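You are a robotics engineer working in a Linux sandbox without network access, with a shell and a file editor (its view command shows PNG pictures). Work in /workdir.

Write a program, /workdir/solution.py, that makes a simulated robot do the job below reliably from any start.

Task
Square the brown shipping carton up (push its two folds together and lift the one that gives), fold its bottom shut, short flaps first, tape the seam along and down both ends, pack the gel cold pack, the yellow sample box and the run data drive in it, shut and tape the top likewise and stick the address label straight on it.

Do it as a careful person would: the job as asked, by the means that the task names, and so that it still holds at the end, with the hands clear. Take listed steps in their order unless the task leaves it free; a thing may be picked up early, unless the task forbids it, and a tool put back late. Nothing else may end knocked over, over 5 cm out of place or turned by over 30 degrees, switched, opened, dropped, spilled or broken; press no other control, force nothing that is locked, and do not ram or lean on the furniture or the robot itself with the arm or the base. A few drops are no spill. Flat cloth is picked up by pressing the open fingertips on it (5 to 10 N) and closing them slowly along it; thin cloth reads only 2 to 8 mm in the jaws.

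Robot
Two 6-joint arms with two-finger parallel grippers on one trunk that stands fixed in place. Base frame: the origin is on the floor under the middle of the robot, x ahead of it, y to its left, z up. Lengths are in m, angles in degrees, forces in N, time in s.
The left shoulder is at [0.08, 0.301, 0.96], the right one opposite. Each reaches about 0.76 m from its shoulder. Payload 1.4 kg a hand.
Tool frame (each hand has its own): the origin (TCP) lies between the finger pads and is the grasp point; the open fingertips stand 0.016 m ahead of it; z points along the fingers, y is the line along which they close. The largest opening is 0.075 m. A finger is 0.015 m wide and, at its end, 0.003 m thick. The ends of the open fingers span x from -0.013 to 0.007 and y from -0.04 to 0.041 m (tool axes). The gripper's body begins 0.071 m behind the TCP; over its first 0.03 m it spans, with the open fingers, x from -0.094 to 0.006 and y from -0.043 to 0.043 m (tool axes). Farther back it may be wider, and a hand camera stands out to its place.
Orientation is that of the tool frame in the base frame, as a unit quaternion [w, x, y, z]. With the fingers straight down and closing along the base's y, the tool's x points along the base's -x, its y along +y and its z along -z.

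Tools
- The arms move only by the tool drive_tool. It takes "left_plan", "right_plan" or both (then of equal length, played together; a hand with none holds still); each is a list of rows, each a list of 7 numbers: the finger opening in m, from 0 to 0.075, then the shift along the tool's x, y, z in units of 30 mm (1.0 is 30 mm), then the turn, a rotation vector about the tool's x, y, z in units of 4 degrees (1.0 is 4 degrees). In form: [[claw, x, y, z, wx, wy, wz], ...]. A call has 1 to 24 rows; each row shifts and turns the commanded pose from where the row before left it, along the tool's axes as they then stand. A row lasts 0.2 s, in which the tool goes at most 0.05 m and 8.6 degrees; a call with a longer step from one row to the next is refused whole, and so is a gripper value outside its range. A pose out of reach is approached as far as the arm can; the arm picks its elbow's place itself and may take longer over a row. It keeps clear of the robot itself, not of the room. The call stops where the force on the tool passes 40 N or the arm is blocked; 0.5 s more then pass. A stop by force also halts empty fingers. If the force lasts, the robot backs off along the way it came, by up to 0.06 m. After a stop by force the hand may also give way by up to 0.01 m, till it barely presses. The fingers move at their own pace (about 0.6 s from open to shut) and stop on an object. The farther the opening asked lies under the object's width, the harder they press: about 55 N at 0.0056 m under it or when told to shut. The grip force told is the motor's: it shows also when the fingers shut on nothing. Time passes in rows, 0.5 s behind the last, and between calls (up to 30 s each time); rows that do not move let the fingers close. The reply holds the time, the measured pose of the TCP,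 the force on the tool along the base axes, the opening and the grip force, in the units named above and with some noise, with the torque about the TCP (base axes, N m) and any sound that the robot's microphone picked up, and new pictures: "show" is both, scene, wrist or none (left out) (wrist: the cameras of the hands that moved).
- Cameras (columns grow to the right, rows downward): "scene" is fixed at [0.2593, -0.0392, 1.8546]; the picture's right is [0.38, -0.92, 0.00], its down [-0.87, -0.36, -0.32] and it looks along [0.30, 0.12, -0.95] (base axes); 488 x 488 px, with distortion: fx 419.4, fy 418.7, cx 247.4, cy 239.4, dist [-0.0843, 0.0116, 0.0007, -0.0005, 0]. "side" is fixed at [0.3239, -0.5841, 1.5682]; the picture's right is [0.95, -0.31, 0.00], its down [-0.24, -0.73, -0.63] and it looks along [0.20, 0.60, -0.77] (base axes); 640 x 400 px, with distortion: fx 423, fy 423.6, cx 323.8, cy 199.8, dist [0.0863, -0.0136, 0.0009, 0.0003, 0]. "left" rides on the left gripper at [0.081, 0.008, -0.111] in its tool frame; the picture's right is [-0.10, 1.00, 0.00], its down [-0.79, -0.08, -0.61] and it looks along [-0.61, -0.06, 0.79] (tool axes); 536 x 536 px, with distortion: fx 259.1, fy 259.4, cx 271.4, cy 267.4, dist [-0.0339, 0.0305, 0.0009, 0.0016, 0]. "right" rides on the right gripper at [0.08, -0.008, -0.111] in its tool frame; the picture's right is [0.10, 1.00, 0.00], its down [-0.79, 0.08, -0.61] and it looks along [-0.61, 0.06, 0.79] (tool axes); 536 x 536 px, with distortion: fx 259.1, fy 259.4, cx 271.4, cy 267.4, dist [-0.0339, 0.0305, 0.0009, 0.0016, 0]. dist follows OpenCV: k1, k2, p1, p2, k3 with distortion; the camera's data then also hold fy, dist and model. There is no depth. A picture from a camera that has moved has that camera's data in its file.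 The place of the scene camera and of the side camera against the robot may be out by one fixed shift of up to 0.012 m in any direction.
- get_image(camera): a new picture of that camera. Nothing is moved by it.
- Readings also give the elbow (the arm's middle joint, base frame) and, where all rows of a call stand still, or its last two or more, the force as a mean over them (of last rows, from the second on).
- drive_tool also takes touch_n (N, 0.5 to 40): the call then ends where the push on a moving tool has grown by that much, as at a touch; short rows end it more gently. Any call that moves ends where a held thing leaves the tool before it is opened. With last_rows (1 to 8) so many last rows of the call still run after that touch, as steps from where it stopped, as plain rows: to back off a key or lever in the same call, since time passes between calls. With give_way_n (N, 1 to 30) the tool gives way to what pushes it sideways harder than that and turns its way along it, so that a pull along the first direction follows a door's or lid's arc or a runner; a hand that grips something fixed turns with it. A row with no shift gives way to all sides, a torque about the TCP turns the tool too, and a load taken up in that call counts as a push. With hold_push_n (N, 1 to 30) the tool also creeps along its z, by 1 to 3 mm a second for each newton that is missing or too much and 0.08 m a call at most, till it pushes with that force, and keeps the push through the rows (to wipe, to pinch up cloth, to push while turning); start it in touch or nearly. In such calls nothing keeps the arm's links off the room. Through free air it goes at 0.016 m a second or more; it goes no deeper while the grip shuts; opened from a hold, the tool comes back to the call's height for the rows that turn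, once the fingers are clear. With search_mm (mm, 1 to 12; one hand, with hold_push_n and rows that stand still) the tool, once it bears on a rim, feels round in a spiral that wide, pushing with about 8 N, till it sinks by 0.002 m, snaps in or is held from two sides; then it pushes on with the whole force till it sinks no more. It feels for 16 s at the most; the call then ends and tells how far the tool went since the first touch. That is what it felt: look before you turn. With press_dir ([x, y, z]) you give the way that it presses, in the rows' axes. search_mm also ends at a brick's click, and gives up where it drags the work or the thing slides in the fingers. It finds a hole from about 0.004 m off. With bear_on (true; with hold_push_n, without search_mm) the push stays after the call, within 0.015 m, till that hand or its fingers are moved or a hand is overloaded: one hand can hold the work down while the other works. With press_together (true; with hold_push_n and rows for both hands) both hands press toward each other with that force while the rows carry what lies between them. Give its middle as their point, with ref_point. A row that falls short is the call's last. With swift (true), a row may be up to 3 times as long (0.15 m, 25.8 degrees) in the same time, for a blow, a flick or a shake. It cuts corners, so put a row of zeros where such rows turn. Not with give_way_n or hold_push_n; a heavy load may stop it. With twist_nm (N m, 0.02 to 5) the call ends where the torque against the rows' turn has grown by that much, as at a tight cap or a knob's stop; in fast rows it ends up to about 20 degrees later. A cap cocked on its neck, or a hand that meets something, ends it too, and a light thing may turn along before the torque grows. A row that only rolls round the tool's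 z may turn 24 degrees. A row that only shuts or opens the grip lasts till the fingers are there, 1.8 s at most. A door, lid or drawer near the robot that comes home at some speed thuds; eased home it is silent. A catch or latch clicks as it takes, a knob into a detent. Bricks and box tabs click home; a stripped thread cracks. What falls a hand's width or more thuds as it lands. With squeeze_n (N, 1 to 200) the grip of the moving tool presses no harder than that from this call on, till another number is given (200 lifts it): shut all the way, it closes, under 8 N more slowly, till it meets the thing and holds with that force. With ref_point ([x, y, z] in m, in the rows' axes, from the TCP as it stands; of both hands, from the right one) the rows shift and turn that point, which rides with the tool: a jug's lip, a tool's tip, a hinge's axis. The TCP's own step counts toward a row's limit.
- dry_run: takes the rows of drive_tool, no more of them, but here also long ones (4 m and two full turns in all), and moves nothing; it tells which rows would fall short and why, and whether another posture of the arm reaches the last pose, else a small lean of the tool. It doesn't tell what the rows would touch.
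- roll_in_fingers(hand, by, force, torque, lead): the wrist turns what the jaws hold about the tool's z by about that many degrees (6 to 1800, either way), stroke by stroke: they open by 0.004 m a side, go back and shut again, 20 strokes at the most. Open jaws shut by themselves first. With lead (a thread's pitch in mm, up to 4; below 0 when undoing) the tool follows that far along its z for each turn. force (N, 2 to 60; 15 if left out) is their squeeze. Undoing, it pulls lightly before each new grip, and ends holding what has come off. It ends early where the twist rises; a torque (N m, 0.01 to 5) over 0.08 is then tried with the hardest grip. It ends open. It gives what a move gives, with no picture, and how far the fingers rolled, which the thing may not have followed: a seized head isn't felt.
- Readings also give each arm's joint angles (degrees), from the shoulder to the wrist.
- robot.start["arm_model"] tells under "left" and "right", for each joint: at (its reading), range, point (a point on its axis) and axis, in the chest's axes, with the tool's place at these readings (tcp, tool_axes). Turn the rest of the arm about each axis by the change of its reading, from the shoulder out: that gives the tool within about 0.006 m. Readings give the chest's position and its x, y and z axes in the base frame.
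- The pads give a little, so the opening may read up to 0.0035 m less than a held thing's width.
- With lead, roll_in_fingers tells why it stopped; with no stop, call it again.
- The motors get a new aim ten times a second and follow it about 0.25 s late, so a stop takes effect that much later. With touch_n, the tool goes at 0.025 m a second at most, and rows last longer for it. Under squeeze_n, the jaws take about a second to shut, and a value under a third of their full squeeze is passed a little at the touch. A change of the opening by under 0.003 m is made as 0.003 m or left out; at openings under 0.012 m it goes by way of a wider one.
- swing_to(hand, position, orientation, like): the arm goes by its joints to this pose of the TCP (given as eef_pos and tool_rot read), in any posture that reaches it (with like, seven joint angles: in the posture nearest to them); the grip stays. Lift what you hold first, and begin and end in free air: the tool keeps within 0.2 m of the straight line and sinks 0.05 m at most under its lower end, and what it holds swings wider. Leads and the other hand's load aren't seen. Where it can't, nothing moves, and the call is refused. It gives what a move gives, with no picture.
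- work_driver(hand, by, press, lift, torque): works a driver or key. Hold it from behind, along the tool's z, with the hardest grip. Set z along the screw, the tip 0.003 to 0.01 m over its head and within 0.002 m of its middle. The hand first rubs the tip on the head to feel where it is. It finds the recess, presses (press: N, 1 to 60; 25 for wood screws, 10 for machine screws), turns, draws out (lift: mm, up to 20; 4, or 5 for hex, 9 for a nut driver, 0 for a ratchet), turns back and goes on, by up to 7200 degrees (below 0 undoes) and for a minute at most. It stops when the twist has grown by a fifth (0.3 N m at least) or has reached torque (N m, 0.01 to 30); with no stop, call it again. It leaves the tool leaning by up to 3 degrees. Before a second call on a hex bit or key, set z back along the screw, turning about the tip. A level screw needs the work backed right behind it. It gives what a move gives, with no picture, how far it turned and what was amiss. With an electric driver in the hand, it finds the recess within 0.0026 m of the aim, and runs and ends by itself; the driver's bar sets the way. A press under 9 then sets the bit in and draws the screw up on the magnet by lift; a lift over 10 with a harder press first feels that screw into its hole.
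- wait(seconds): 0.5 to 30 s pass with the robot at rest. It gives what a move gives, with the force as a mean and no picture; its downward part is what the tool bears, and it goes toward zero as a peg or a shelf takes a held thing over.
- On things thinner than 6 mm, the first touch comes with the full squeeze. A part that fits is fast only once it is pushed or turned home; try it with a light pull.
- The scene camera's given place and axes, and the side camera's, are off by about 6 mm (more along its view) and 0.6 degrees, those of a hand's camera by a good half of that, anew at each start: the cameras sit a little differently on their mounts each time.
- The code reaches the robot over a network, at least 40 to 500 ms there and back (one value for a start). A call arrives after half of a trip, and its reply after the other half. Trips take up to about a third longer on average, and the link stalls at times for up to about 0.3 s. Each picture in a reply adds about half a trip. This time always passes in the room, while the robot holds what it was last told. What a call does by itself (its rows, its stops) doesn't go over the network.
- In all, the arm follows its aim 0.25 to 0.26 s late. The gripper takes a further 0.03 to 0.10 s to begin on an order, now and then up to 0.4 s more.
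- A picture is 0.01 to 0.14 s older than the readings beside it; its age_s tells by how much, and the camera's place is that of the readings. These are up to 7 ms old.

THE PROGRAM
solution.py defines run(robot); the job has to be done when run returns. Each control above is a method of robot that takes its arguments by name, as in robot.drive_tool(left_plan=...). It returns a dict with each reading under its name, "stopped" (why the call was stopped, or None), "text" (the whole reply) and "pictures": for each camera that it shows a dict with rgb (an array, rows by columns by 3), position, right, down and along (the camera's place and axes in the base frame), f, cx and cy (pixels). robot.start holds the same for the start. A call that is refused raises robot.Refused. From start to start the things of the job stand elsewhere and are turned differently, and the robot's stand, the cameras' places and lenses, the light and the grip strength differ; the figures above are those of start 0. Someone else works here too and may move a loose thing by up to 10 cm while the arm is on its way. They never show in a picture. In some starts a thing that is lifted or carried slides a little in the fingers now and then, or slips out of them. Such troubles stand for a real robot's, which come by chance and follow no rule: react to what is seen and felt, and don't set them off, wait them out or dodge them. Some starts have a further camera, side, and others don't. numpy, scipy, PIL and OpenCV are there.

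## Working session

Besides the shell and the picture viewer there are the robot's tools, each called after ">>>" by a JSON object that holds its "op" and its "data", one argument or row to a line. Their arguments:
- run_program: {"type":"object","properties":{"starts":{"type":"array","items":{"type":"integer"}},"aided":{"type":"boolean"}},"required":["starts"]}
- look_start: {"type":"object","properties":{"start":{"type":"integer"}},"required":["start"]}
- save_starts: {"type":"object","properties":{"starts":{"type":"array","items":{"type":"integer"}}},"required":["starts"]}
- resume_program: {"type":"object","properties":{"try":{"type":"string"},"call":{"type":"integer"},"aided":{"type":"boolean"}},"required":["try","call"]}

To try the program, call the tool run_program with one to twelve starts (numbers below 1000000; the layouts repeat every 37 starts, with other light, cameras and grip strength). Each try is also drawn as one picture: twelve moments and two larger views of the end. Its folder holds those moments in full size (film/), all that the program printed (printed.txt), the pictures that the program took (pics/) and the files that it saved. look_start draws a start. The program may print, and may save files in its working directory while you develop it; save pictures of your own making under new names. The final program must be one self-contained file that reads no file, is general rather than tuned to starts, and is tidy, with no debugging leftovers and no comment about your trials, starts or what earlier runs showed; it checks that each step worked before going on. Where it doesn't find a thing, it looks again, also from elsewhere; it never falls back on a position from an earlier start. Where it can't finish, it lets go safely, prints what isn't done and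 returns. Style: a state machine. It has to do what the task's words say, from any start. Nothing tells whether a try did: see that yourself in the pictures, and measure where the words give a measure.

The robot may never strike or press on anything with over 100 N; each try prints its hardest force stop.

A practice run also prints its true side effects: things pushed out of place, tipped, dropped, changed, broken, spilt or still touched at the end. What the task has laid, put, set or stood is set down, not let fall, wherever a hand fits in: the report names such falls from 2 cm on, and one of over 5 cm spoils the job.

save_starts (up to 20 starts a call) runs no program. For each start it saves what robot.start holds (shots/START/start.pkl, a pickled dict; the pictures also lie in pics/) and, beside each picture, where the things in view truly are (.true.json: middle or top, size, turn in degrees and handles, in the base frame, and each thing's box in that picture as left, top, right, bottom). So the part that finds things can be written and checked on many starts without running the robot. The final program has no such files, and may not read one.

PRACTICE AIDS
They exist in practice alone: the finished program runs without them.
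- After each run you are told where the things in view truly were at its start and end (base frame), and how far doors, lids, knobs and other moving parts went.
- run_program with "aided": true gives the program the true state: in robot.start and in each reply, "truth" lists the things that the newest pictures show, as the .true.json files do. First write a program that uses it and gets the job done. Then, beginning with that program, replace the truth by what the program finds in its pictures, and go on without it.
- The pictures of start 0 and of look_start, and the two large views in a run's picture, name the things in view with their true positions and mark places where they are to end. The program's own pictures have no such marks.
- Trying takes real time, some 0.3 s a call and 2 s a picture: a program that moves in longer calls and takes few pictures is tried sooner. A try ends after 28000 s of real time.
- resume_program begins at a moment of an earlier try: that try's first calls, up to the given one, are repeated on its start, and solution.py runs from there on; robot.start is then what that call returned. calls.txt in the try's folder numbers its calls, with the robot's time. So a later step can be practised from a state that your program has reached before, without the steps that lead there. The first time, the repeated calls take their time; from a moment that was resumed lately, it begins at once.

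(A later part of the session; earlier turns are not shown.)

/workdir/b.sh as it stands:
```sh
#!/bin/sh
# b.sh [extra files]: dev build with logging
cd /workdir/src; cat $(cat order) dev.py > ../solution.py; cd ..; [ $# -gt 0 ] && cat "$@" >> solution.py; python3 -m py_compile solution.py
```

```bash
cd /workdir && wc -l src/* && cat d.sh && cat src/rig.py
```

```text
  126 src/bench.py
   86 src/cam.py
   89 src/carton.py
   72 src/dev.py
   89 src/eyes.py
   88 src/job.py
  191 src/kin.py
    1 src/order
  239 src/rig.py
  110 src/room.py
  115 src/see.py
  320 src/shaper.py
  190 src/taper.py
   92 src/things.py
  116 src/touch.py
   29 src/x1.py
 1953 total
#!/bin/bash
# d.sh [-r RUN@CALL] "python kwargs for dev_run"
cd /workdir; S=None
if [ "$1" = -r ]; then S=$(python3 -c "
import glob,zlib,base64;r,n='$2'.split('@');print(repr(base64.b64encode(zlib.compress(open(sorted(glob.glob('runs/%s*/s%04d_*.pk'%(r,int(n))),key=__import__('os').path.getmtime)[-1],'rb').read())).decode()))"); shift 2; fi
printf '\ndef run(robot): dev_run(robot, %s, %s)\n' "$S" "$1" > /tmp/run.py; ./b.sh $2 /tmp/run.py


class GiveUp(Exception):
    """The job can't be carried on."""


    """A step has to be begun anew."""


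def read_pose(reply, side):
    w, x, y, z = reply[side + "_tool_rot"]
    return pose(reply[side + "_eef_pos"], Rotation.from_quat([x, y, z, w]).as_matrix())


def other_side(side):
    return SIDES[side == "left"]


def both(make):
    return {side: make(side) for side in SIDES}


def paces(A, B, step, turn):
    """In how many steps of at most this length and turn one pose is reached from the other."""
    D = inv(A) @ B
    return max(1, math.ceil(max(np.linalg.norm(D[:3, 3]) / step, angle_of(D[:3, :3]) / turn) - 1e-6))


class Arms:
    """Moves both arms through poses in the base frame, allowing for their softness and friction."""

    def __init__(self, robot, room):
        self.robot, self.room, self.reply = robot, room, robot.start
        self.told, self.sent = both(self.joints), both(lambda side: read_pose(self.reply, side))
        self.claw = both(lambda side: 0.075)
        self.tip = both(lambda side: TIP)
        self.weight = both(lambda side: (0.0, TIP))
        self.lead = both(lambda side: np.zeros(6))
        self.trim = both(lambda side: np.zeros(6))
        self.unsure = set()
        self.heard = []

    def at(self, side):
        return fk(side, self.joints(side))

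    def aimed(self, side):
        return fk(side, self.told[side])

    def force(self, side):
        return np.array(self.reply[side + "_wrist_force"], float)

    def width(self, side):
        return self.reply[side + "_grip_width"]

    def joints(self, side):
        return np.delete(self.reply[side + "_joint angles"], 2)

    def balls(self, side):
        return self.room.balls(side, self.joints(side), self.width(side))

    def point(self, side, T=None):
        """Where the working point of a hand is: the fingers' ends or the tip of what it holds."""
        return apply(self.at(side) if T is None else T, self.tip[side])

    def carry(self, side, balls=(), weight=0.0, middle=TIP, tip=TIP):
        """Note what a hand holds, in its tool frame."""
        self.room.load[side] = np.reshape(balls, (-1, 4))
        self.weight[side], self.tip[side] = (weight, middle), tip

    def call(self, name, **arguments):
        reply = getattr(self.robot, name)(**arguments)
        self.heard += [line for line in reply["text"].split("\n") if "heard" in line]
        if name != "get_image":
            self.reply = reply
        return reply

    def past_friction(self, side, q):
        """A command, led on by the dead band of each joint in the way that the joint turns."""
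        band = STICTION * (1 + 0.12 * self.weight[side][0])
        self.lead[side] = np.clip(self.lead[side] + 2 * (q - self.told[side]), -band, band)
        self.told[side] = q
        return fk(side, np.clip(q + self.lead[side], Q_LOW + vec(0, 0, 24, 0, 0, 0), Q_HIGH), AS_READ)

    def row(self, side, T):
        step, self.sent[side] = inv(self.sent[side]) @ T, T
        return [float(v) for v in (self.claw[side], *(step[:3, 3] / 0.03), *(np.degrees(rotvec(step[:3, :3])) / 4))]

    def play(self, paths, **options):
        """One row for each set of joint angles. False if the arms were stopped or fell short."""
        rows = {side: [] for side in paths}
        for i in range(max(len(path) for path in paths.values())):
            legs = {side: (self.sent[side], self.past_friction(side, path[min(i, len(path) - 1)]))
                    for side, path in paths.items()}
            count = max(paces(a, b, 0.0495, 8.5) for a, b in legs.values())
            for side, (a, b) in legs.items():
                rows[side] += [self.row(side, blend(a, b, (k + 1) / count)) for k in range(count)]
        for first in range(0, max(map(len, rows.values())), 24):
            reply = self.call("drive_tool", **{side + "_plan": rows[side][first:first + 24] for side in rows}, **options)
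            if reply["stopped"] or "out of reach" in reply["text"]:
                for side in paths:
                    self.told[side], self.sent[side] = self.joints(side), read_pose(reply, side)
                self.unsure.update(SIDES)
                return False
        return True

    def braced(self, side, q, force=(0, 0, 0)):
        """What to tell the soft joints so that they stand at q with their load, the working point pushing with a force."""
        (weight, middle), T = self.weight[side], fk(side, q)
        loads = [(np.asarray(force, float), self.point(side, T)), (weight * UP, apply(T, middle))]
        wrench = sum(np.r_[f, np.cross(p - T[:3, 3], f)] for f, p in loads)
        return q + self.trim[side] + np.degrees(jacobian(side, q).T @ wrench / STIFFNESS)

    def command(self, side, T, force=(0, 0, 0)):
        return fk(side, self.braced(side, ik(side, T)[0], force))

    def move(self, targets, step=0.02, turn=6.0, **options):
        """Straight through a pose or a list of poses for each hand, keeping pace; a pose may come with a force."""
        stages = {side: [self.command(side, *(t if isinstance(t, tuple) else (t,))) for t in (T if isinstance(T, list) else [T])]
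                  for side, T in targets.items()}
        paths = {side: [self.aimed(side)] for side in stages}
        for i in range(max(len(poses) for poses in stages.values())):
            legs = {side: (paths[side][-1], poses[min(i, len(poses) - 1)]) for side, poses in stages.items()}
            count = max(paces(a, b, step, turn) for a, b in legs.values())
            for side, (a, b) in legs.items():
                paths[side] += [blend(a, b, (k + 1) / count) for k in range(count)]
        arrived = self.play({side: ik_rows(side, np.array(path[1:]))[0] for side, path in paths.items()}, **options)
        if not arrived and any(words in self.reply["text"] for words in ("passed its limit", "was blocked")):
            raise Again("a hand met something hard")
        return arrived

    def left_over(self, targets):
        return {side: self.point(side, T) - self.point(side) for side, T in targets.items()}

    def settle(self, targets, within=0.003, tries=2):
        """In free air, bring the hands to these poses as the readings have them."""
        self.move(targets)
        for _ in range(tries):
            astray = {side: targets[side] for side, v in self.left_over(targets).items() if np.linalg.norm(v) > within}
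            if not astray:
                break
            for side, T in astray.items():
                self.trim[side] += 0.8 * np.clip(ik(side, T)[0] - self.joints(side), -3, 3)
            self.move(astray)

    def spring(self, side):
        """The force with which the working point bears on things, judged by how far the joints lag."""
        q = self.joints(side)
        free = self.braced(side, q)
        give = np.array([self.braced(side, q, f) - free for f in np.eye(3)]) / STICTION
        return np.linalg.solve(give @ give.T + 0.005 * np.eye(3), give @ ((self.told[side] - free) / STICTION))

    def softness(self, side, way):
        """How far the working point yields along a way for each newton."""
        q = self.joints(side)
        return np.radians(self.braced(side, q, way) - self.braced(side, q)) ** 2 @ STIFFNESS

    def push(self, targets, ways, least, most, step=0.012):
        """Toward a pose for each hand, its push along a way kept between two forces. Gives the way left to go."""
        stages = {}
        for side, T in targets.items():
            way = unit(ways[side])
            push, soft = np.clip(self.spring(side) @ way, least, most), self.softness(side, way)
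            ahead = self.left_over(targets)[side] @ way
            stages[side] = moved(T, way * (np.clip(ahead, (least - push) * soft, (most - push) * soft) - ahead)), push * way
        self.move(stages, step)
        return {side: v @ unit(ways[side]) for side, v in self.left_over(targets).items()}

    def follow(self, targets, most):
        """To a pose for each hand, keeping up the force that it meets, to a limit. Gives the longest way left."""
        forces = {side: self.spring(side) for side in targets}
        self.move({side: (targets[side], f * min(1, most / (np.linalg.norm(f) + 1e-9))) for side, f in forces.items()}, 0.012)
        return max(np.linalg.norm(v) for v in self.left_over(targets).values())

    def relax(self, *sides):
        self.move({side: self.at(side) for side in sides}, 0.012)

    def hold(self, seconds):
        self.call("wait", seconds=max(0.5, seconds))

    def grip(self, side, opening, **options):
        self.claw[side] = opening
        return self.play({side: [self.told[side]]}, **options)

    def anchor(self, side):
        """After a stop the commanded pose is known only roughly: set it afresh, in free air."""
        q = np.clip(ik(side, self.sent[side], AS_READ)[0], Q_LOW + 1, Q_HIGH - 1)
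        T = fk(side, q, AS_READ)
        x, y, z, w = Rotation.from_matrix(T[:3, :3]).as_quat()
        try:
            self.call("swing_to", hand=side, position=T[:3, 3].tolist(), orientation=[w, x, y, z],
                      like=np.insert(q, 2, 0).tolist())
        except self.robot.Refused:
            return
        self.sent[side] = T
        self.unsure.discard(side)

    def route(self, side, goal, speed):
        start = np.clip(self.joints(side), Q_LOW, Q_HIGH)
        opening = max(self.claw[side], self.width(side))
        nodes = self.room.route(side, start, ik(side, goal)[0], opening, self.balls(other_side(side)))
        if nodes is None:
            return None
        Q = np.vstack([np.linspace(a, b, int(np.abs(b - a).max() / 0.5) + 2) for a, b in zip(nodes, nodes[1:])])
        T = arm_points(side, Q)[4]
        turns = np.degrees(np.linalg.norm(rotvec(T[1:, :3, :3] @ T[:-1, :3, :3].transpose(0, 2, 1)), axis=1))
        effort = np.maximum.reduce([np.linalg.norm(np.diff(T[:, :3, 3], axis=0), axis=1) / 0.042, turns / 7.2,
                                    np.abs(np.diff(Q, axis=0)).max(1) / 10])
        gone = np.r_[0, np.cumsum(effort * (1 + 0.1 * self.weight[side][0]) / speed + 1e-9)]
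        strides = np.minimum(1, 0.3 * np.arange(math.ceil(gone[-1] + 1.2), 0, -1))
        marks = gone[-1] * np.cumsum(strides) / strides.sum()
        return np.column_stack([np.interp(marks, gone, Q[:, j]) for j in range(6)])

    def go(self, targets, speed=1.0):
        """Through free air to a pose for each hand, round whatever is in the way."""
        targets, stops = dict(targets), 0
        while targets:
            routes = {side: self.route(side, T, speed) for side, T in targets.items()}
            routes = {side: Q for side, Q in routes.items() if Q is not None}
            if not routes:
                raise GiveUp("there is no free way for the %s arm" % " or ".join(targets))
            if len(routes) == 2:
                count = max(len(Q) for Q in routes.values())
                left, right = (routes[side][np.minimum(np.arange(count), len(routes[side]) - 1)] for side in SIDES)
                moving = self.room.balls("right", right, self.claw["right"])
                if self.room.clearance("left", left, self.claw["left"], moving, skip=("",)).min() < 0.02 or stops:
                    del routes[SIDES[stops - 1]]
            for side in routes:
                self.trim[side] = np.zeros(6)
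            arrived = self.play({side: [self.braced(side, q) for q in Q] for side, Q in routes.items()})
            if not arrived and any(paces(self.at(side), targets[side], 0.02, 6) > 1 for side in routes):
                stops, speed = stops + 1, speed * 0.6
                if stops == 3:
                    raise Again("an arm was stopped on its way")
                continue
            for side in routes:
                del targets[side]
                if side in self.unsure:
                    self.anchor(side)
```

```bash
cd /workdir && cat src/shaper.py
```

```text
def stations(headings):
    return grid(np.arange(0.33, 0.57, 0.01), np.arange(-0.14, 0.27, 0.01), headings)


def needs(value, what):
    log('rating', what, value) #D
    if value < -0.3:
        raise GiveUp("the arms can't reach to " + what)


class Mover:
    """Moves the carton between two fingertips."""

    def __init__(self, bench):
        self.bench, self.arms = bench, bench.arms

    def plan(self, grips, goal, lift=0.0, land=0.0, carton=None):
        """Rating of a move to a spot by way of a lift, and each hand's pose with its push at a share of the way."""
        carton = carton or self.bench.carton

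        def touch(side, share, height):
            (point, normal), way = grips[side], share * (goal - carton.spot)
            F = moved(carton._replace(spot=carton.spot + way).frame, height * UP)
            blocks = [(F @ pose(point - END * normal), (0.3, 2 * END, 0.3))] if land else carton.blocks(F)
            return Touch(apply(F, point), F[:3, :3] @ normal, blocks, rz(way[2]))

        R, value = attitudes(self.arms, both(lambda side: [touch(side, 0, 0).off(0.025), touch(side, 0, 0), touch(side, 0.5, lift),
                                                           touch(side, 1, land), touch(side, 1, land).off(0.025)]), cornered)
        return value, lambda side, share, height, push=0.0, gap=0.0: touch(side, share, height).off(gap).pressed(R[side], push, 0.6 * (height > 0))

    def convey(self, grips, goal, push, lift=0.0, land=0.0):
        """With a height to land at, the carton is given time to swing round the fingertips."""
        arms, (value, hand) = self.arms, self.plan(grips, goal, lift, land)
        needs(value, "move the carton")
        arms.claw = both(lambda side: 0.0)
        self.bench.approach(both(lambda side: hand(side, 0, 0, gap=0.03)[0]))
        arms.settle(both(lambda side: hand(side, 0, 0, gap=0.014)[0]))
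        arms.move(both(lambda side: [hand(side, 0, 0), hand(side, 0, 0, push)]), 0.008)
        arms.move(both(lambda side: [hand(side, share, lift, push) for share in np.linspace(0, 1, 6)]), 0.009, 3)
        self.bench.peek('conveyed') #D
        if land:
            arms.hold(2.5)
        if lift:
            arms.move(both(lambda side: hand(side, 1, land - 0.004, push)), 0.008)
        self.bench.peek('landed') #D
        arms.move(both(lambda side: [hand(side, 1, land), hand(side, 1, land, gap=0.03)]), 0.008)

    def station(self, rating, headings, limits=None, skip=()):
        """The spot, free and not far off, at which the standing carton is rated best."""
        spots = stations(headings)
        free = self.bench.floor_room(spots, around(plate(0.185, 0.255, 0), 6), 0.035, skip) / 0.015
        spots, free = spots[free > min(0, free.max() - 0.5)], free[free > min(0, free.max() - 0.5)]
        costs = np.linalg.norm((spots - self.bench.carton.spot) / (1.5, 1.5, 400), axis=1)
        goal, value = best_spot(spots, free if limits is None else np.minimum(free, limits(spots)), costs, rating)
        log('station', goal, value) #D
        return goal, value

    def bring(self, rating, headings, limits=None, skip=()):
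        """Move the standing carton to a station unless it is nearly as well placed already."""
        goal, best = self.station(rating, headings, limits, skip)
        for _ in range(4):
            carton = self.bench.carton
            if rating(carton.spot) > min(best, 0.8) - 0.3 and apply(inv(self.bench.brink), carton.polygons())[..., 0].min() > -0.05:
                return
            self.hop(goal)
            self.bench.see_carton()

    def hop(self, goal):
        """Take the standing carton by its short or its long walls as far toward a spot as the arms can follow."""
        carton, lift = self.bench.carton, 0.015 if self.bench.carton.LEGS else 0.0
        hops = [(both(lambda side: on_wall(walls[side], 0.015)), carton.spot + share * (goal - carton.spot), share)
                for walls in (SHORT, LONG) for share in (1, 0.8, 0.6, 0.4, 0.2)]
        grips, goal, _ = max(hops, key=lambda hop: 3 * min(self.plan(*hop[:2], lift)[0], 0.5) + hop[2])
        self.convey(grips, goal, 6.5, lift)
        self.bench.note_carton(carton._replace(spot=goal))

    def swing(self, grips, lift, land, shape, rating):
        """Lift the carton by its short walls so that it swings into another stance, and set it down at a station."""
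        goal, _ = self.station(lambda x: min(rating(shape(x, (0,) * 4)), self.plan(grips, x, lift, land)[0]), range(-10, 41, 5))
        self.convey(grips, goal, 6, lift, land)
        self.bench.note_carton(shape(goal, (0,) * 4))


class Squarer:
    """Opens the flat carton into a square tube."""

    SQUEEZE = ((9, 0), (18, 0.003), (25, 0.006), (25, 0.014), (22, 0.024), (18, 0.04), (13, 0.06), (9, 0.09), (5, 0.12))
    DRAG = {"left": vec(-0.03, 0.05, 0.009), "right": vec(-0.03, -0.17, 0.011)}

    def __init__(self, bench):
        self.bench, self.arms = bench, bench.arms

    @staticmethod
    def finger(side, y, z, lean):
        return tip_at((0, y, z), rx(-SIGN[side] * lean) @ ry(172 - 100 * z))

    @staticmethod
    def shift(angle):
        return np.interp(angle, (48, 110), (0, 0.16))

    def arc(self, side, angle):
        """The right hand turns its wall up while the left one, just off the table, pushes the carton along under it."""
        if side == "left":
            return self.finger(side, 0.123 - self.shift(angle), 0.013, max(10, angle - 62))
        return self.finger(side, -0.121 - 0.16 * cos(angle) - self.shift(angle), 0.16 * sin(angle), 0.4 * angle - 5)

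    def opened(self, x):
        return Tube(spot(on_table(x) @ pose((0, -self.shift(122), 0))), (58,))

    def ratings(self, spots):
        """How well the hands get at both folds of the flat carton at each spot."""
        keys = {"left": [self.finger("left", 0.137, 0, 10), self.arc("left", 85), self.arc("left", 122)],
                "right": [self.finger("right", -0.307, 0, -5), self.arc("right", 80), self.arc("right", 122)]}
        values = [rate(self.bench.room, side, [frames(spots) @ T for T in keys[side]], 0.0, touch=(), skip=("table", "carton"))
                  for side in SIDES]
        free = self.bench.floor_room(spots, around(rectangle(-0.137, 0.137, -0.29, 0.12, 0), 8), 0.05)
        return np.min([*values, free / 0.015], 0)

    def make_room(self):
        spots, here = stations(range(-24, 25, 4)), self.bench.carton.spot
        goal, best = best_spot(spots, self.ratings(spots), np.linalg.norm((spots - here) / (0.8, 0.8, 200), axis=1),
                               lambda x: self.plan_bend(self.opened(x))[0])
        log('flat to', here, goal, best) #D
        for slack in (0.3, 0.55, 0.7):
            here = self.bench.carton.spot
            value = min(self.ratings(here[None])[0], self.plan_bend(self.opened(here))[0])
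            if value > min(best, 0.8) - slack or (np.abs(here - goal) < (0.008, 0.008, 3)).all():
                return
            self.drag(Tube(goal, (2,)))

    def drag(self, goal):
        """Slide the flat carton under two fingertips."""
        arms, carton = self.arms, self.bench.carton
        above = (0.03 + 0.172 * sin(carton.angles[0])) * UP
        touches = both(lambda side: [flat.touch(self.DRAG[side], UP) for flat in (goal._replace(spot=carton.spot), goal)])
        R, value = attitudes(arms, touches, end_on)
        needs(value, "move the flat carton")

        def stroke(side):
            start, end = (touch.pose(R[side]) for touch in touches[side])
            way = (end - start)[:3, 3] / (np.linalg.norm(end - start) + 0.003)
            end = moved(end, 0.003 * way)
            return [start, (start, -8 * UP), (start, 4 * way - 8 * UP), (end, 4 * way - 8 * UP), end, moved(end, above)]

        arms.claw = both(lambda side: 0.0)
        self.bench.approach(both(lambda side: moved(stroke(side)[0], above)))
        arms.move(both(stroke), 0.009)
        self.bench.note_carton(goal)
        self.bench.see_carton()

    def hand(self, side, T, inward=0.0, down=0.0):
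        F = self.bench.carton.frame
        return F @ T, F[:3, :3] @ vec(0, -SIGN[side] * inward, -down)

    def open(self, vigour):
        """Push the two folds together and lift the right one; if it gives, turn its wall on past upright."""
        arms, flat = self.arms, self.bench.carton
        gape = max(0.0, 0.172 * sin(flat.angles[0]) - 0.013)

        def at_folds(z, force=0.0, gap=0.0, rise=0.0):
            y = -0.123 - math.sqrt(0.17 ** 2 - (z + 0.006) ** 2)
            down = (0, 0) if rise else (3 + 3 * (not gap), -0.5 if z else 2.5)
            return {"left": self.hand("left", self.finger("left", 0.123 + gap, rise, 10), 0.9 * force, down[0]),
                    "right": self.hand("right", self.finger("right", y - gap, z + rise, 200 * z - 5), force, down[1])}

        arms.claw = both(lambda side: 0.0)
        self.bench.approach({side: T for side, (T, _) in at_folds(gape, 0, 0.008, 0.08).items()})
        arms.settle({side: T for side, (T, _) in at_folds(gape, 0, 0.008, 0.03).items()})
        arms.move(at_folds(gape, 0, 0.012), 0.006)
        for force, z in self.SQUEEZE:
            z += gape * (1 - z / 0.12)
            arms.move(at_folds(z, vigour * min(force, 1 / (z + 0.015))), 0.01, 2)
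            self.bench.peek((force, z), False) #D
        if np.linalg.norm(arms.point("left") - arms.point("right")) < 0.4:
            self.turn_up()
        else:
            arms.move(both(lambda side: [at_folds(*stage)[side] for stage in ((0.05,), (0.005,), (0, 0, 0.012, 0.01), (0, 0, 0.012, 0.08))]), 0.01)
        return self.bench.see_carton(self.opened(flat.spot), flat, flat._replace(angles=(30,)))

    def turn_up(self):
        arms, flat = self.arms, self.bench.carton
        arms.move({"left": self.hand("left", self.arc("left", 0), 2)}, 0.004)
        for angle in (55, 70, 85, 100, 110, 122):
            arms.move(both(lambda side: self.hand(side, self.arc(side, angle), 2.5)), 0.01, 4)
            self.bench.peek(angle, angle in (70, 122)) #D
            if np.linalg.norm(arms.spring("left")) > 18:
                break
        shift = self.shift(angle)
        back = [self.finger("right", -0.13 - 0.15 * cos(a) - shift, 0.15 * sin(a), 0.4 * angle - 5) for a in np.linspace(angle - 15, 50, 4)]
        arms.move({"right": [flat.frame @ T for T in (*back, self.finger("right", -0.27 - shift, 0.19, 30))]}, 0.012)
        arms.move({"left": [flat.frame @ moved(self.arc("left", angle), (0, 0.035, 0.015)), flat.frame @ self.finger("left", 0.19 - shift, 0.12, 30)]})
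        self.bench.note_carton(self.opened(flat.spot))

    def plan_bend(self, tube):
        """The left hand pins the front wall by its flap; the right one pushes the right wall over."""
        def touch(side, angle):
            bent, normal = tube._replace(angles=(angle,)), vec(0, -sin(angle), -cos(angle))
            if side == "left":
                return bent.touch(vec(-0.117, 0.0, 0.004), UP)
            point = vec(0, -0.121 - 0.14 * cos(angle), 0.002 + 0.14 * sin(angle)) + 0.002 * normal
            return bent.touch(point, normal, rot(tube.frame[:3, 0], -0.4 * (angle - 90)))

        start = tube.angles[0]
        R, value = attitudes(self.arms, both(lambda side: [touch(side, start).off(0.025), touch(side, start), touch(side, 135)]))
        return value, lambda side, angle, push=0.0, gap=0.0: touch(side, angle).off(gap).pressed(R[side], push)

    def bend(self):
        """Bend the walls' creases well past square, so that they spring back to it."""
        arms, start = self.arms, self.bench.carton.angles[0]
        value, hand = self.plan_bend(self.bench.carton)
        needs(value, "square the carton")
        arms.claw = both(lambda side: 0.0)
        self.bench.approach(both(lambda side: hand(side, start, gap=0.03)[0]))
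        arms.settle({"left": hand("left", start, gap=0.015)[0]})
        arms.move({"left": [hand("left", start), hand("left", start, 10)]}, 0.01)
        arms.move({"right": [hand("right", angle, 3) for angle in np.linspace(start, 145, 7)]}, 0.012)
        arms.hold(np.interp(start, (70, 85), (4, 1.5)))
        self.bench.peek('bent') #D
        arms.move({"right": [hand("right", angle, gap=0.015) for angle in (135, 120, 105, 90, 75)]}, 0.015)
        arms.move({"left": [hand("left", start), hand("left", start, gap=0.03)]}, 0.012)
        self.bench.note_carton(self.bench.carton._replace(angles=(85,)))
        return self.bench.see_carton()


class Folder:
    """Folds two opposite flaps at once, so that the pushes on the carton cancel. Angles come as (left, right)."""

    TUCK = 58

    def __init__(self, bench):
        self.bench, self.arms = bench, bench.arms

    @staticmethod
    def sprung(angle):
        """Where a flap comes to rest after it has been bent so far."""
        return np.maximum(0.72 * angle - 18, 0)

    @staticmethod
    def folded(box, walls, angles):
        bent = dict(zip(walls.values(), np.broadcast_to(angles, len(walls))))
        return box._replace(angles=[bent.get(k, angle) for k, angle in enumerate(box.angles)])

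    def touch(self, box, walls, side, angle):
        radius = np.interp(angle, (0, 30, 90, 130), (0.066, 0.063, 0.05 if walls is SHORT else 0.06, 0.05))
        turn = rot((box.frame @ hinge(walls[side]))[:3, 1], -0.4 * min(angle, 135))
        return self.folded(box, walls, angle).touch(*on_flap(walls[side], angle, radius), turn)

    def plan(self, box, walls):
        angles, manner = ((0, 62, 100, 150), to_the_last) if walls is SHORT else ((0, 45, 90), anyhow)
        touches = both(lambda side: [self.touch(box, walls, side, angle) for angle in angles])
        R, value = attitudes(self.arms, both(lambda side: [touches[side][0].off(0.025), *touches[side]]), manner)

        def hands(angles, gap=0.0):
            return {side: self.touch(box, walls, side, angle).off(gap).pose(R[side]) for side, angle in zip(SIDES, angles)}

        return max(value, 3 * value if walls is SHORT else value), hands

    def bend(self, walls, hands, ends):
        """Bend flaps to their angles or till they resist, and let them spring back. Gives the angles reached."""
        arms, box = self.arms, self.bench.carton
        starts = np.take(box.angles, list(walls.values()))
        arms.settle(hands(starts, 0.012))
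        spans, reached, slid = np.maximum(ends - starts, 1), starts, dict.fromkeys(walls, 0.0)
        for _ in range(4 + int(spans.max() / 7)):
            angles = starts + spans * min(1, np.min((reached + 14 - starts) / spans))
            flaps = {side: box.frame[:3, :3] @ hinge(walls[side])[:3, :3] @ ry(8 - angle) for side, angle in zip(walls, angles)}
            arms.push({side: moved(T, slid[side] * flaps[side][:, 2]) for side, T in hands(angles).items()},
                      {side: -R[:, 0] for side, R in flaps.items()}, 1, 16)
            misses = {side: v @ flaps[side] for side, v in arms.left_over(hands(angles)).items()}
            slid = {side: np.clip(slid[side] + 0.6 * v[2], -0.015, 0.025) for side, v in misses.items()}
            reached = angles + np.degrees([v[0] / 0.055 for v in misses.values()])
            self.bench.peek(reached.round(), False) #D
            if (reached > ends - 3).all():
                break
        arms.hold(1.5)
        self.bench.peek('folded') #D
        way = [hands(a, 0.005) for a in np.linspace(reached, self.sprung(reached), 4)] + [hands(self.sprung(reached), 0.035)]
        arms.move({side: [stage[side] for stage in way] for side in walls})
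        self.bench.note_carton(self.folded(box, walls, self.sprung(reached)))
        log('reached', reached) #D
        return reached

    def fold(self, walls, ends):
        box = self.bench.carton
        value, hands = self.plan(box, walls)
        needs(value, "fold the flaps")
        self.arms.claw = both(lambda side: 0.0)
        self.bench.approach(hands(np.take(box.angles, list(walls.values())), 0.03))
        return self.bend(walls, hands, ends)

    def plan_tuck(self, box):
        """Rating, the left hand's pose on the goods, and the right hand's pose for an angle of its long flap."""
        room, walls = self.bench.room, {"right": LONG["right"]}
        pitches = vec(8, 0, 16, -8, 24, -16)
        pins = np.array([box.frame @ tip_at((0.034, 0.004 - pitch / 1200, -0.004), aim(-90, pitch)) for pitch in pitches])
        ratings = rate(room, "left", [pins, pose(0.15 * UP) @ pins], 0.0, skip=("carton",)) - np.arange(len(pins)) / 50
        pin, aside = pins[ratings.argmax()], box._replace(spot=spot(box.frame @ pose((0, -0.03, 0))))
        touches = [self.touch(aside, walls, "right", angle) for angle in (0, self.TUCK)]
        R, value, _ = candidates(room, "right", [touches[0].off(0.025), *touches], self.arms.at("right")[:3, :3], anyhow, [room.posed("left", pin)] * 3)

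        def hands(angles, gap=0.0):
            return {"right": self.touch(aside, walls, "right", angles[0]).off(gap).pose(R[0])}

        return min(ratings.max(), value[0]), pin, hands

    def tuck(self):
        """The goods keep the left short flap from being creased enough, and it would bar the long ones. So the left
        fingers stand on the goods and hold it down with their backs, while the right hand starts a long flap over it."""
        arms, (value, pin, hands) = self.arms, self.plan_tuck(self.bench.carton)
        needs(value, "start the long flap")
        arms.claw = both(lambda side: 0.0)
        self.bench.approach({"left": moved(pin, 0.15 * UP), **hands([0], 0.03)})
        arms.settle({"left": moved(pin, 0.085 * UP)})
        arms.move({"left": [pin, (pin, -18 * UP)]}, 0.01)
        self.bench.peek('pinned') #D
        reached = self.bend({"right": LONG["right"]}, hands, [self.TUCK])
        arms.move({"left": [pin, moved(pin, 0.15 * UP)]}, 0.015)
        return reached[0]
```

```bash
cd /workdir && cat src/job.py src/carton.py src/touch.py
```

```text
class Job:
    """The state machine: each state does one step, checks it, and names the next state."""

    def __init__(self, robot):
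        self.bench = bench = Bench(robot)
        self.arms, self.mover, self.folder, self.gun = bench.arms, Mover(bench), Folder(bench), Gun(bench)
        self.squarer, self.taper = Squarer(bench), Taper(bench, self.gun)
        self.visits = Counter()

    def survey(self):
        self.bench.survey()
        return "square"

    def square(self):
        angle = self.bench.carton.angles[0]
        if angle < 30:
            self.squarer.make_room()
            self.squarer.open(min(1.3, 0.9 + 0.1 * self.visits["square"]))
        elif angle < 84:
            self.squarer.bend()
        else:
            return "stand_up"
        return "square"

    def stand_up(self):
        lean = 0.086 * vec(0, -cos(self.bench.carton.angles[0]), sin(self.bench.carton.angles[0]))
        grips = both(lambda side: (vec(-0.03, SIGN[side] * END, 0.002) + lean, vec(0, SIGN[side], 0)))
        self.mover.swing(grips, 0.12, Inverted.HEIGHT + 0.03 - 0.088, Inverted, lambda box: self.folder.plan(box, SHORT)[0])
        standing = self.bench.carton
        return "short_flaps" if isinstance(self.bench.see_carton(standing, Tube(standing.spot, (90,))), Inverted) else "square"

    def short_flaps(self):
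        box = self.bench.carton
        self.mover.bring(lambda x: self.folder.plan(box._replace(spot=x), SHORT)[0], range(-10, 41, 5))
        ends = vec(158 if box.LEGS else 120, 158)
        reached = self.folder.fold(SHORT, ends)
        self.bench.see_carton()
        return "long_flaps" if (reached > ends - 8 - 5 * self.visits["short_flaps"]).all() else "short_flaps"

    def long_flaps(self):
        box = self.bench.carton
        self.mover.bring(lambda x: min(self.taper.plan(box._replace(spot=x))[0], self.folder.plan(box._replace(spot=x), LONG)[0]),
                         range(42, 82, 3), self.taper.limits)
        reached = self.folder.fold(LONG, vec(90, 90)).min()
        self.bench.see_carton()
        return "turn_gun" if reached > 70 else "short_flaps"

    def turn_gun(self):
        if self.gun.park is None:
            self.gun.find_park()
        if self.gun.ratings(self.bench.places["tape gun"][None], REVERSED).max() < 0:
            self.gun.take(NATURAL)
            self.gun.lay(self.gun.park)
        return "take_gun"

    def take_gun(self):
        self.gun.take(REVERSED)
        return "tape"

    def tape(self):
        self.taper.tape()
        return "park_gun"

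    def park_gun(self):
        self.gun.lay(self.gun.park)
        return "turn_over" if self.bench.see_carton().LEGS else "done"

    def turn_over(self):
        box, grips = self.bench.carton, both(lambda side: on_wall(SHORT[side], -0.033, -SIGN[side] * 0.007))
        land = Upright.HEIGHT - Inverted.HEIGHT + 2 * 0.033
        self.mover.bring(lambda x: self.mover.plan(grips, x, 0.08, land, box._replace(spot=x))[0], range(10, 46, 5))
        self.mover.swing(grips, 0.08, land, Upright, lambda box: self.folder.plan(box, SHORT)[0])
        self.bench.see_carton()
        return "done"

    def step(self, state):
        self.visits[state] += 1
        if self.visits[state] > 8:
            raise GiveUp("the step %s didn't succeed" % state)
        try:
            return getattr(self, state)()
        except Again as reason:
            log('!! again', str(reason)) #D
            if self.bench.carton is not None:
                self.bench.see_carton()
            return state


FLAP, TOP, END = 0.085, 0.0525, 0.124
SHORT, LONG = {"left": 1, "right": 3}, {"left": 0, "right": 2}


def hinge(k):
    """Frame of an upper flap's crease (x outward, z up): k counts the walls round, the even ones being long."""
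    return pose((0, 0, 0), rz(90 * k)) @ pose((0.122, 0, 0.047) if k % 2 else (0.087, 0, 0.0505))


def on_wall(k, height, along=0.0):
    """A point on the outside of a wall of the standing carton, and the wall's normal."""
    H = hinge(k)
    return apply(H, (0.002, along, height - H[2, 3])), H[:3, 0]


def on_flap(k, angle, radius):
    F = hinge(k) @ pose((0, 0, 0), ry(-angle))
    return apply(F, (0.002, 0, radius)), F[:3, 0]


class Carton(namedtuple("Carton", "spot angles")):
    """The carton in one of its shapes: where it is (x, y, heading) and the angles of its creases."""

    HEIGHT = 0.0

    @property
    def frame(self):
        return moved(on_table(self.spot), self.HEIGHT * UP)

    def blocks(self, frame=None):
        frame = self.frame if frame is None else frame
        return [(frame @ T, size) for T, size in self.sheets()]

    def polygons(self, inset=0.0):
        corners = np.array([(1, -1, -1), (1, 1, -1), (1, 1, 1), (1, -1, 1)])
        return np.array([apply(T, corners * (np.array(size) / 2 - inset)) for T, size in self.blocks()])

    def touch(self, point, normal, turn=np.eye(3)):
        return Touch(apply(self.frame, point), self.frame[:3, :3] @ normal, self.blocks(), turn)


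class Tube(Carton):
    """Lying on its front wall, under whose middle the frame is; its one angle is 0 when flat and 90 when square."""

    def sheets(self):
        lean = 0.172 * vec(0, -cos(self.angles[0]), sin(self.angles[0]))
        ring = vec(0, 0, 0.002) + np.outer((-1, 1, 1, -1), (0, 0.121, 0)) + np.outer((0, 0, 1, 1), lean)
        return [(pose((a + b) / 2, axes(b - a, np.cross(b - a, (1, 0, 0)))), (0.004, 0.27, np.linalg.norm(b - a)))
                for a, b in zip(ring, np.roll(ring, -1, 0))]


class Upright(Carton):
    """Standing on its shut bottom. The frame is amid the walls, y along the seam; the angles are the upper flaps'."""

    HEIGHT, LEGS = 0.0525, 0.0

    def sheets(self):
        sheets = []
        for k, angle in enumerate(self.angles):
            width, height = 0.176 if k % 2 else 0.246, 0.101 + self.LEGS
            sheets.append((hinge(k) @ pose((0, 0, -height / 2)), (0.004, width, height)))
            sheets.append((hinge(k) @ pose(ry(-angle) @ UP * FLAP / 2, ry(-angle)), (0.004, width - 0.01, FLAP)))
        return sheets


class Inverted(Upright):
    """Standing bottom up on its open top flaps."""

    HEIGHT, LEGS = 0.1355, FLAP


def card_marks(carton):
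    return [("card", around(carton._replace(spot=np.zeros(3)).polygons(0.008), 3) - TABLE * UP)]


def find_carton(views, guess, span=None):
    """A guess at the carton fitted to the pictures, and the share of its outline that they bear out."""
    def shaped(x):
        return guess._replace(spot=x[:3], angles=x[3:])

    def scene(x):
        polygons = shaped(x).polygons()
        return [(view, view.T, "card", polygons) for view in views]

    start = guess.spot if span is None else search(views, card_marks(guess), guess.spot, span, (0.025, 12))[0]
    x, _, share = fit_edges(scene, np.r_[start, guess.angles], [0.02, 0.02, 8] + [8] * len(guess.angles), (28, 16, 9, 5, 4))
    return shaped(x), share


TIP_CORNERS = np.array([(x, y, 0.016) for x in (-0.009, 0.006) for y in (-0.003, 0.003)])
ATTITUDES = np.array([aim(yaw, pitch) @ rz(roll) for pitch in range(0, 101, 10)
                      for yaw in np.arange(-180, 180, 12 / max(sin(pitch), 1 / 30)) for roll in range(0, 360, 20)])


def poses(points, R):
    T = np.tile(np.eye(4), (len(R), 1, 1))
    T[:, :3, :3], T[:, :3, 3] = R, points
    return T


def touching(R, point, normal):
    """Tool poses, one for each orientation, that have the foremost corner of the shut fingers on a surface."""
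    corners = TIP_CORNERS @ R.transpose(0, 2, 1)
    depth = -corners @ normal
    weight = np.exp((depth - depth.max(1, keepdims=True)) / 0.001)
    return poses(point - (corners * weight[..., None]).sum(1) / weight.sum(1, keepdims=True), R)


class Touch:
    """A place for the fingertips on a surface, with the carton's blocks then and how the hand has turned by then."""

    def __init__(self, point, normal, blocks=None, turn=np.eye(3)):
        self.point, self.normal, self.blocks, self.turn = point, unit(normal), blocks, turn

    def off(self, gap):
        return Touch(self.point + gap * self.normal, self.normal, self.blocks, self.turn)

    def poses(self, R):
        return touching(self.turn @ R, self.point, self.normal)

    def pose(self, R):
        return self.poses(R[None])[0]

    def pressed(self, R, push, lift=0.0):
        return self.pose(R), lift * UP - push * self.normal


def rate(room, side, stacks, opening, blocks=None, others=None, touch=("carton",), skip=()):
    """For each candidate, how well the arm takes all of its poses: 1 with ample reach and room, below 0 not at all."""
    kept = room.blocks
    solved = [ik_rows(side, T) for T in stacks]
    value = np.min([margin for _, margin in solved], 0) / 15
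    for i, (Q, _) in enumerate(solved):
        alive = value > min(0.0, value.max() - 0.3)
        if blocks and blocks[i]:
            room.swap("carton", blocks[i])
        gap = room.clearance(side, Q[alive], opening, others[i] if others else None, skip, touch)
        value[alive] = np.minimum(value[alive], gap / 0.02)
        value[~alive] -= 1
    room.blocks = kept
    return np.minimum(value, 1)


def anyhow(x, y, z):
    return z > -0.1


def to_the_last(x, y, z):
    """At the last touch the slanting backs of the fingers are still clear of the surface."""
    return (z > -0.1) & (z[-1] > np.maximum(-x[-1], 0) + 0.22)


def end_on(x, y, z):
    """The soft ends of the fingers bear: they take card along, but creep under a lasting load."""
    return (z > 0.7) & (np.abs(y) < 0.2)


def cornered(x, y, z):
    """A hard corner of a finger bears: it has less friction, but doesn't creep."""
    return (np.abs(y) > 0.9 * z) & (np.abs(y) < 1.38 * z) & (np.abs(x) > 0.2)


def candidates(room, side, touches, now, manner, others=None):
    """The orientations in which the shut fingers best follow these touches, best first, with ratings and likings."""
    facing = np.array([-t.normal @ t.turn @ ATTITUDES for t in touches])
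    usable = manner(*facing.transpose(2, 0, 1)).all(0)
    R, square = ATTITUDES[usable], facing[:, usable, 2].min(0)
    value = rate(room, side, [t.poses(R) for t in touches], 0.0, [t.blocks for t in touches], others, ("carton", "table"))
    liking = 0.6 * np.minimum(square, 0.7) + 0.05 * np.einsum("nij,ij->n", R, now)
    order = np.argsort(-value - liking)
    kept = np.r_[order[:16], order[16:80:4], order[80:272:12]]
    return R[kept], value[kept], liking[kept]


def attitudes(arms, touches, manner=anyhow):
    """An orientation for each hand, with the two arms clear of each other, and their rating."""
    R, value, liking = zip(*(candidates(arms.room, side, touches[side], arms.at(side)[:3, :3], manner) for side in SIDES))
    value = np.minimum.outer(*value)
    for pair in zip(*(touches[side] for side in SIDES)):
        (a, a_radii), (b, b_radii) = (shy(arms.room.balls(side, ik_rows(side, touch.poses(some))[0], 0.0))
                                      for side, touch, some in zip(SIDES, pair, R))
        gaps = apart((np.repeat(a, len(b), 0), a_radii), (np.tile(b, (len(a), 1, 1)), b_radii))
        value = np.minimum(value, gaps.reshape(value.shape) / 0.02)
    i, j = np.unravel_index(np.argmax(1.5 * value + np.add.outer(*liking)), value.shape)
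    return {"left": R[0][i], "right": R[1][j]}, value[i, j]


def best_spot(spots, limits, costs, rating, patience=45):
    """The spot whose rating less its cost is highest, and that rating. Ratings take time; each is capped by its limit."""
    bounds, rated = np.minimum(limits, 0.8), {}
    for _ in range(patience):
        i = np.argmax(bounds - costs)
        if i in rated:
            break
        value = rating(spots[i])
        rated[i] = min(value, limits[i])
        bounds = np.minimum(bounds, max(value, -1) + np.linalg.norm((spots - spots[i]) / (0.04, 0.03, 10), axis=1))
    i = max(rated, key=lambda i: min(rated[i], 0.8) - costs[i])
    return spots[i], rated[i]


def grid(*ranges):
    return np.stack(np.meshgrid(*ranges), -1).reshape(-1, len(ranges)).astype(float)
```

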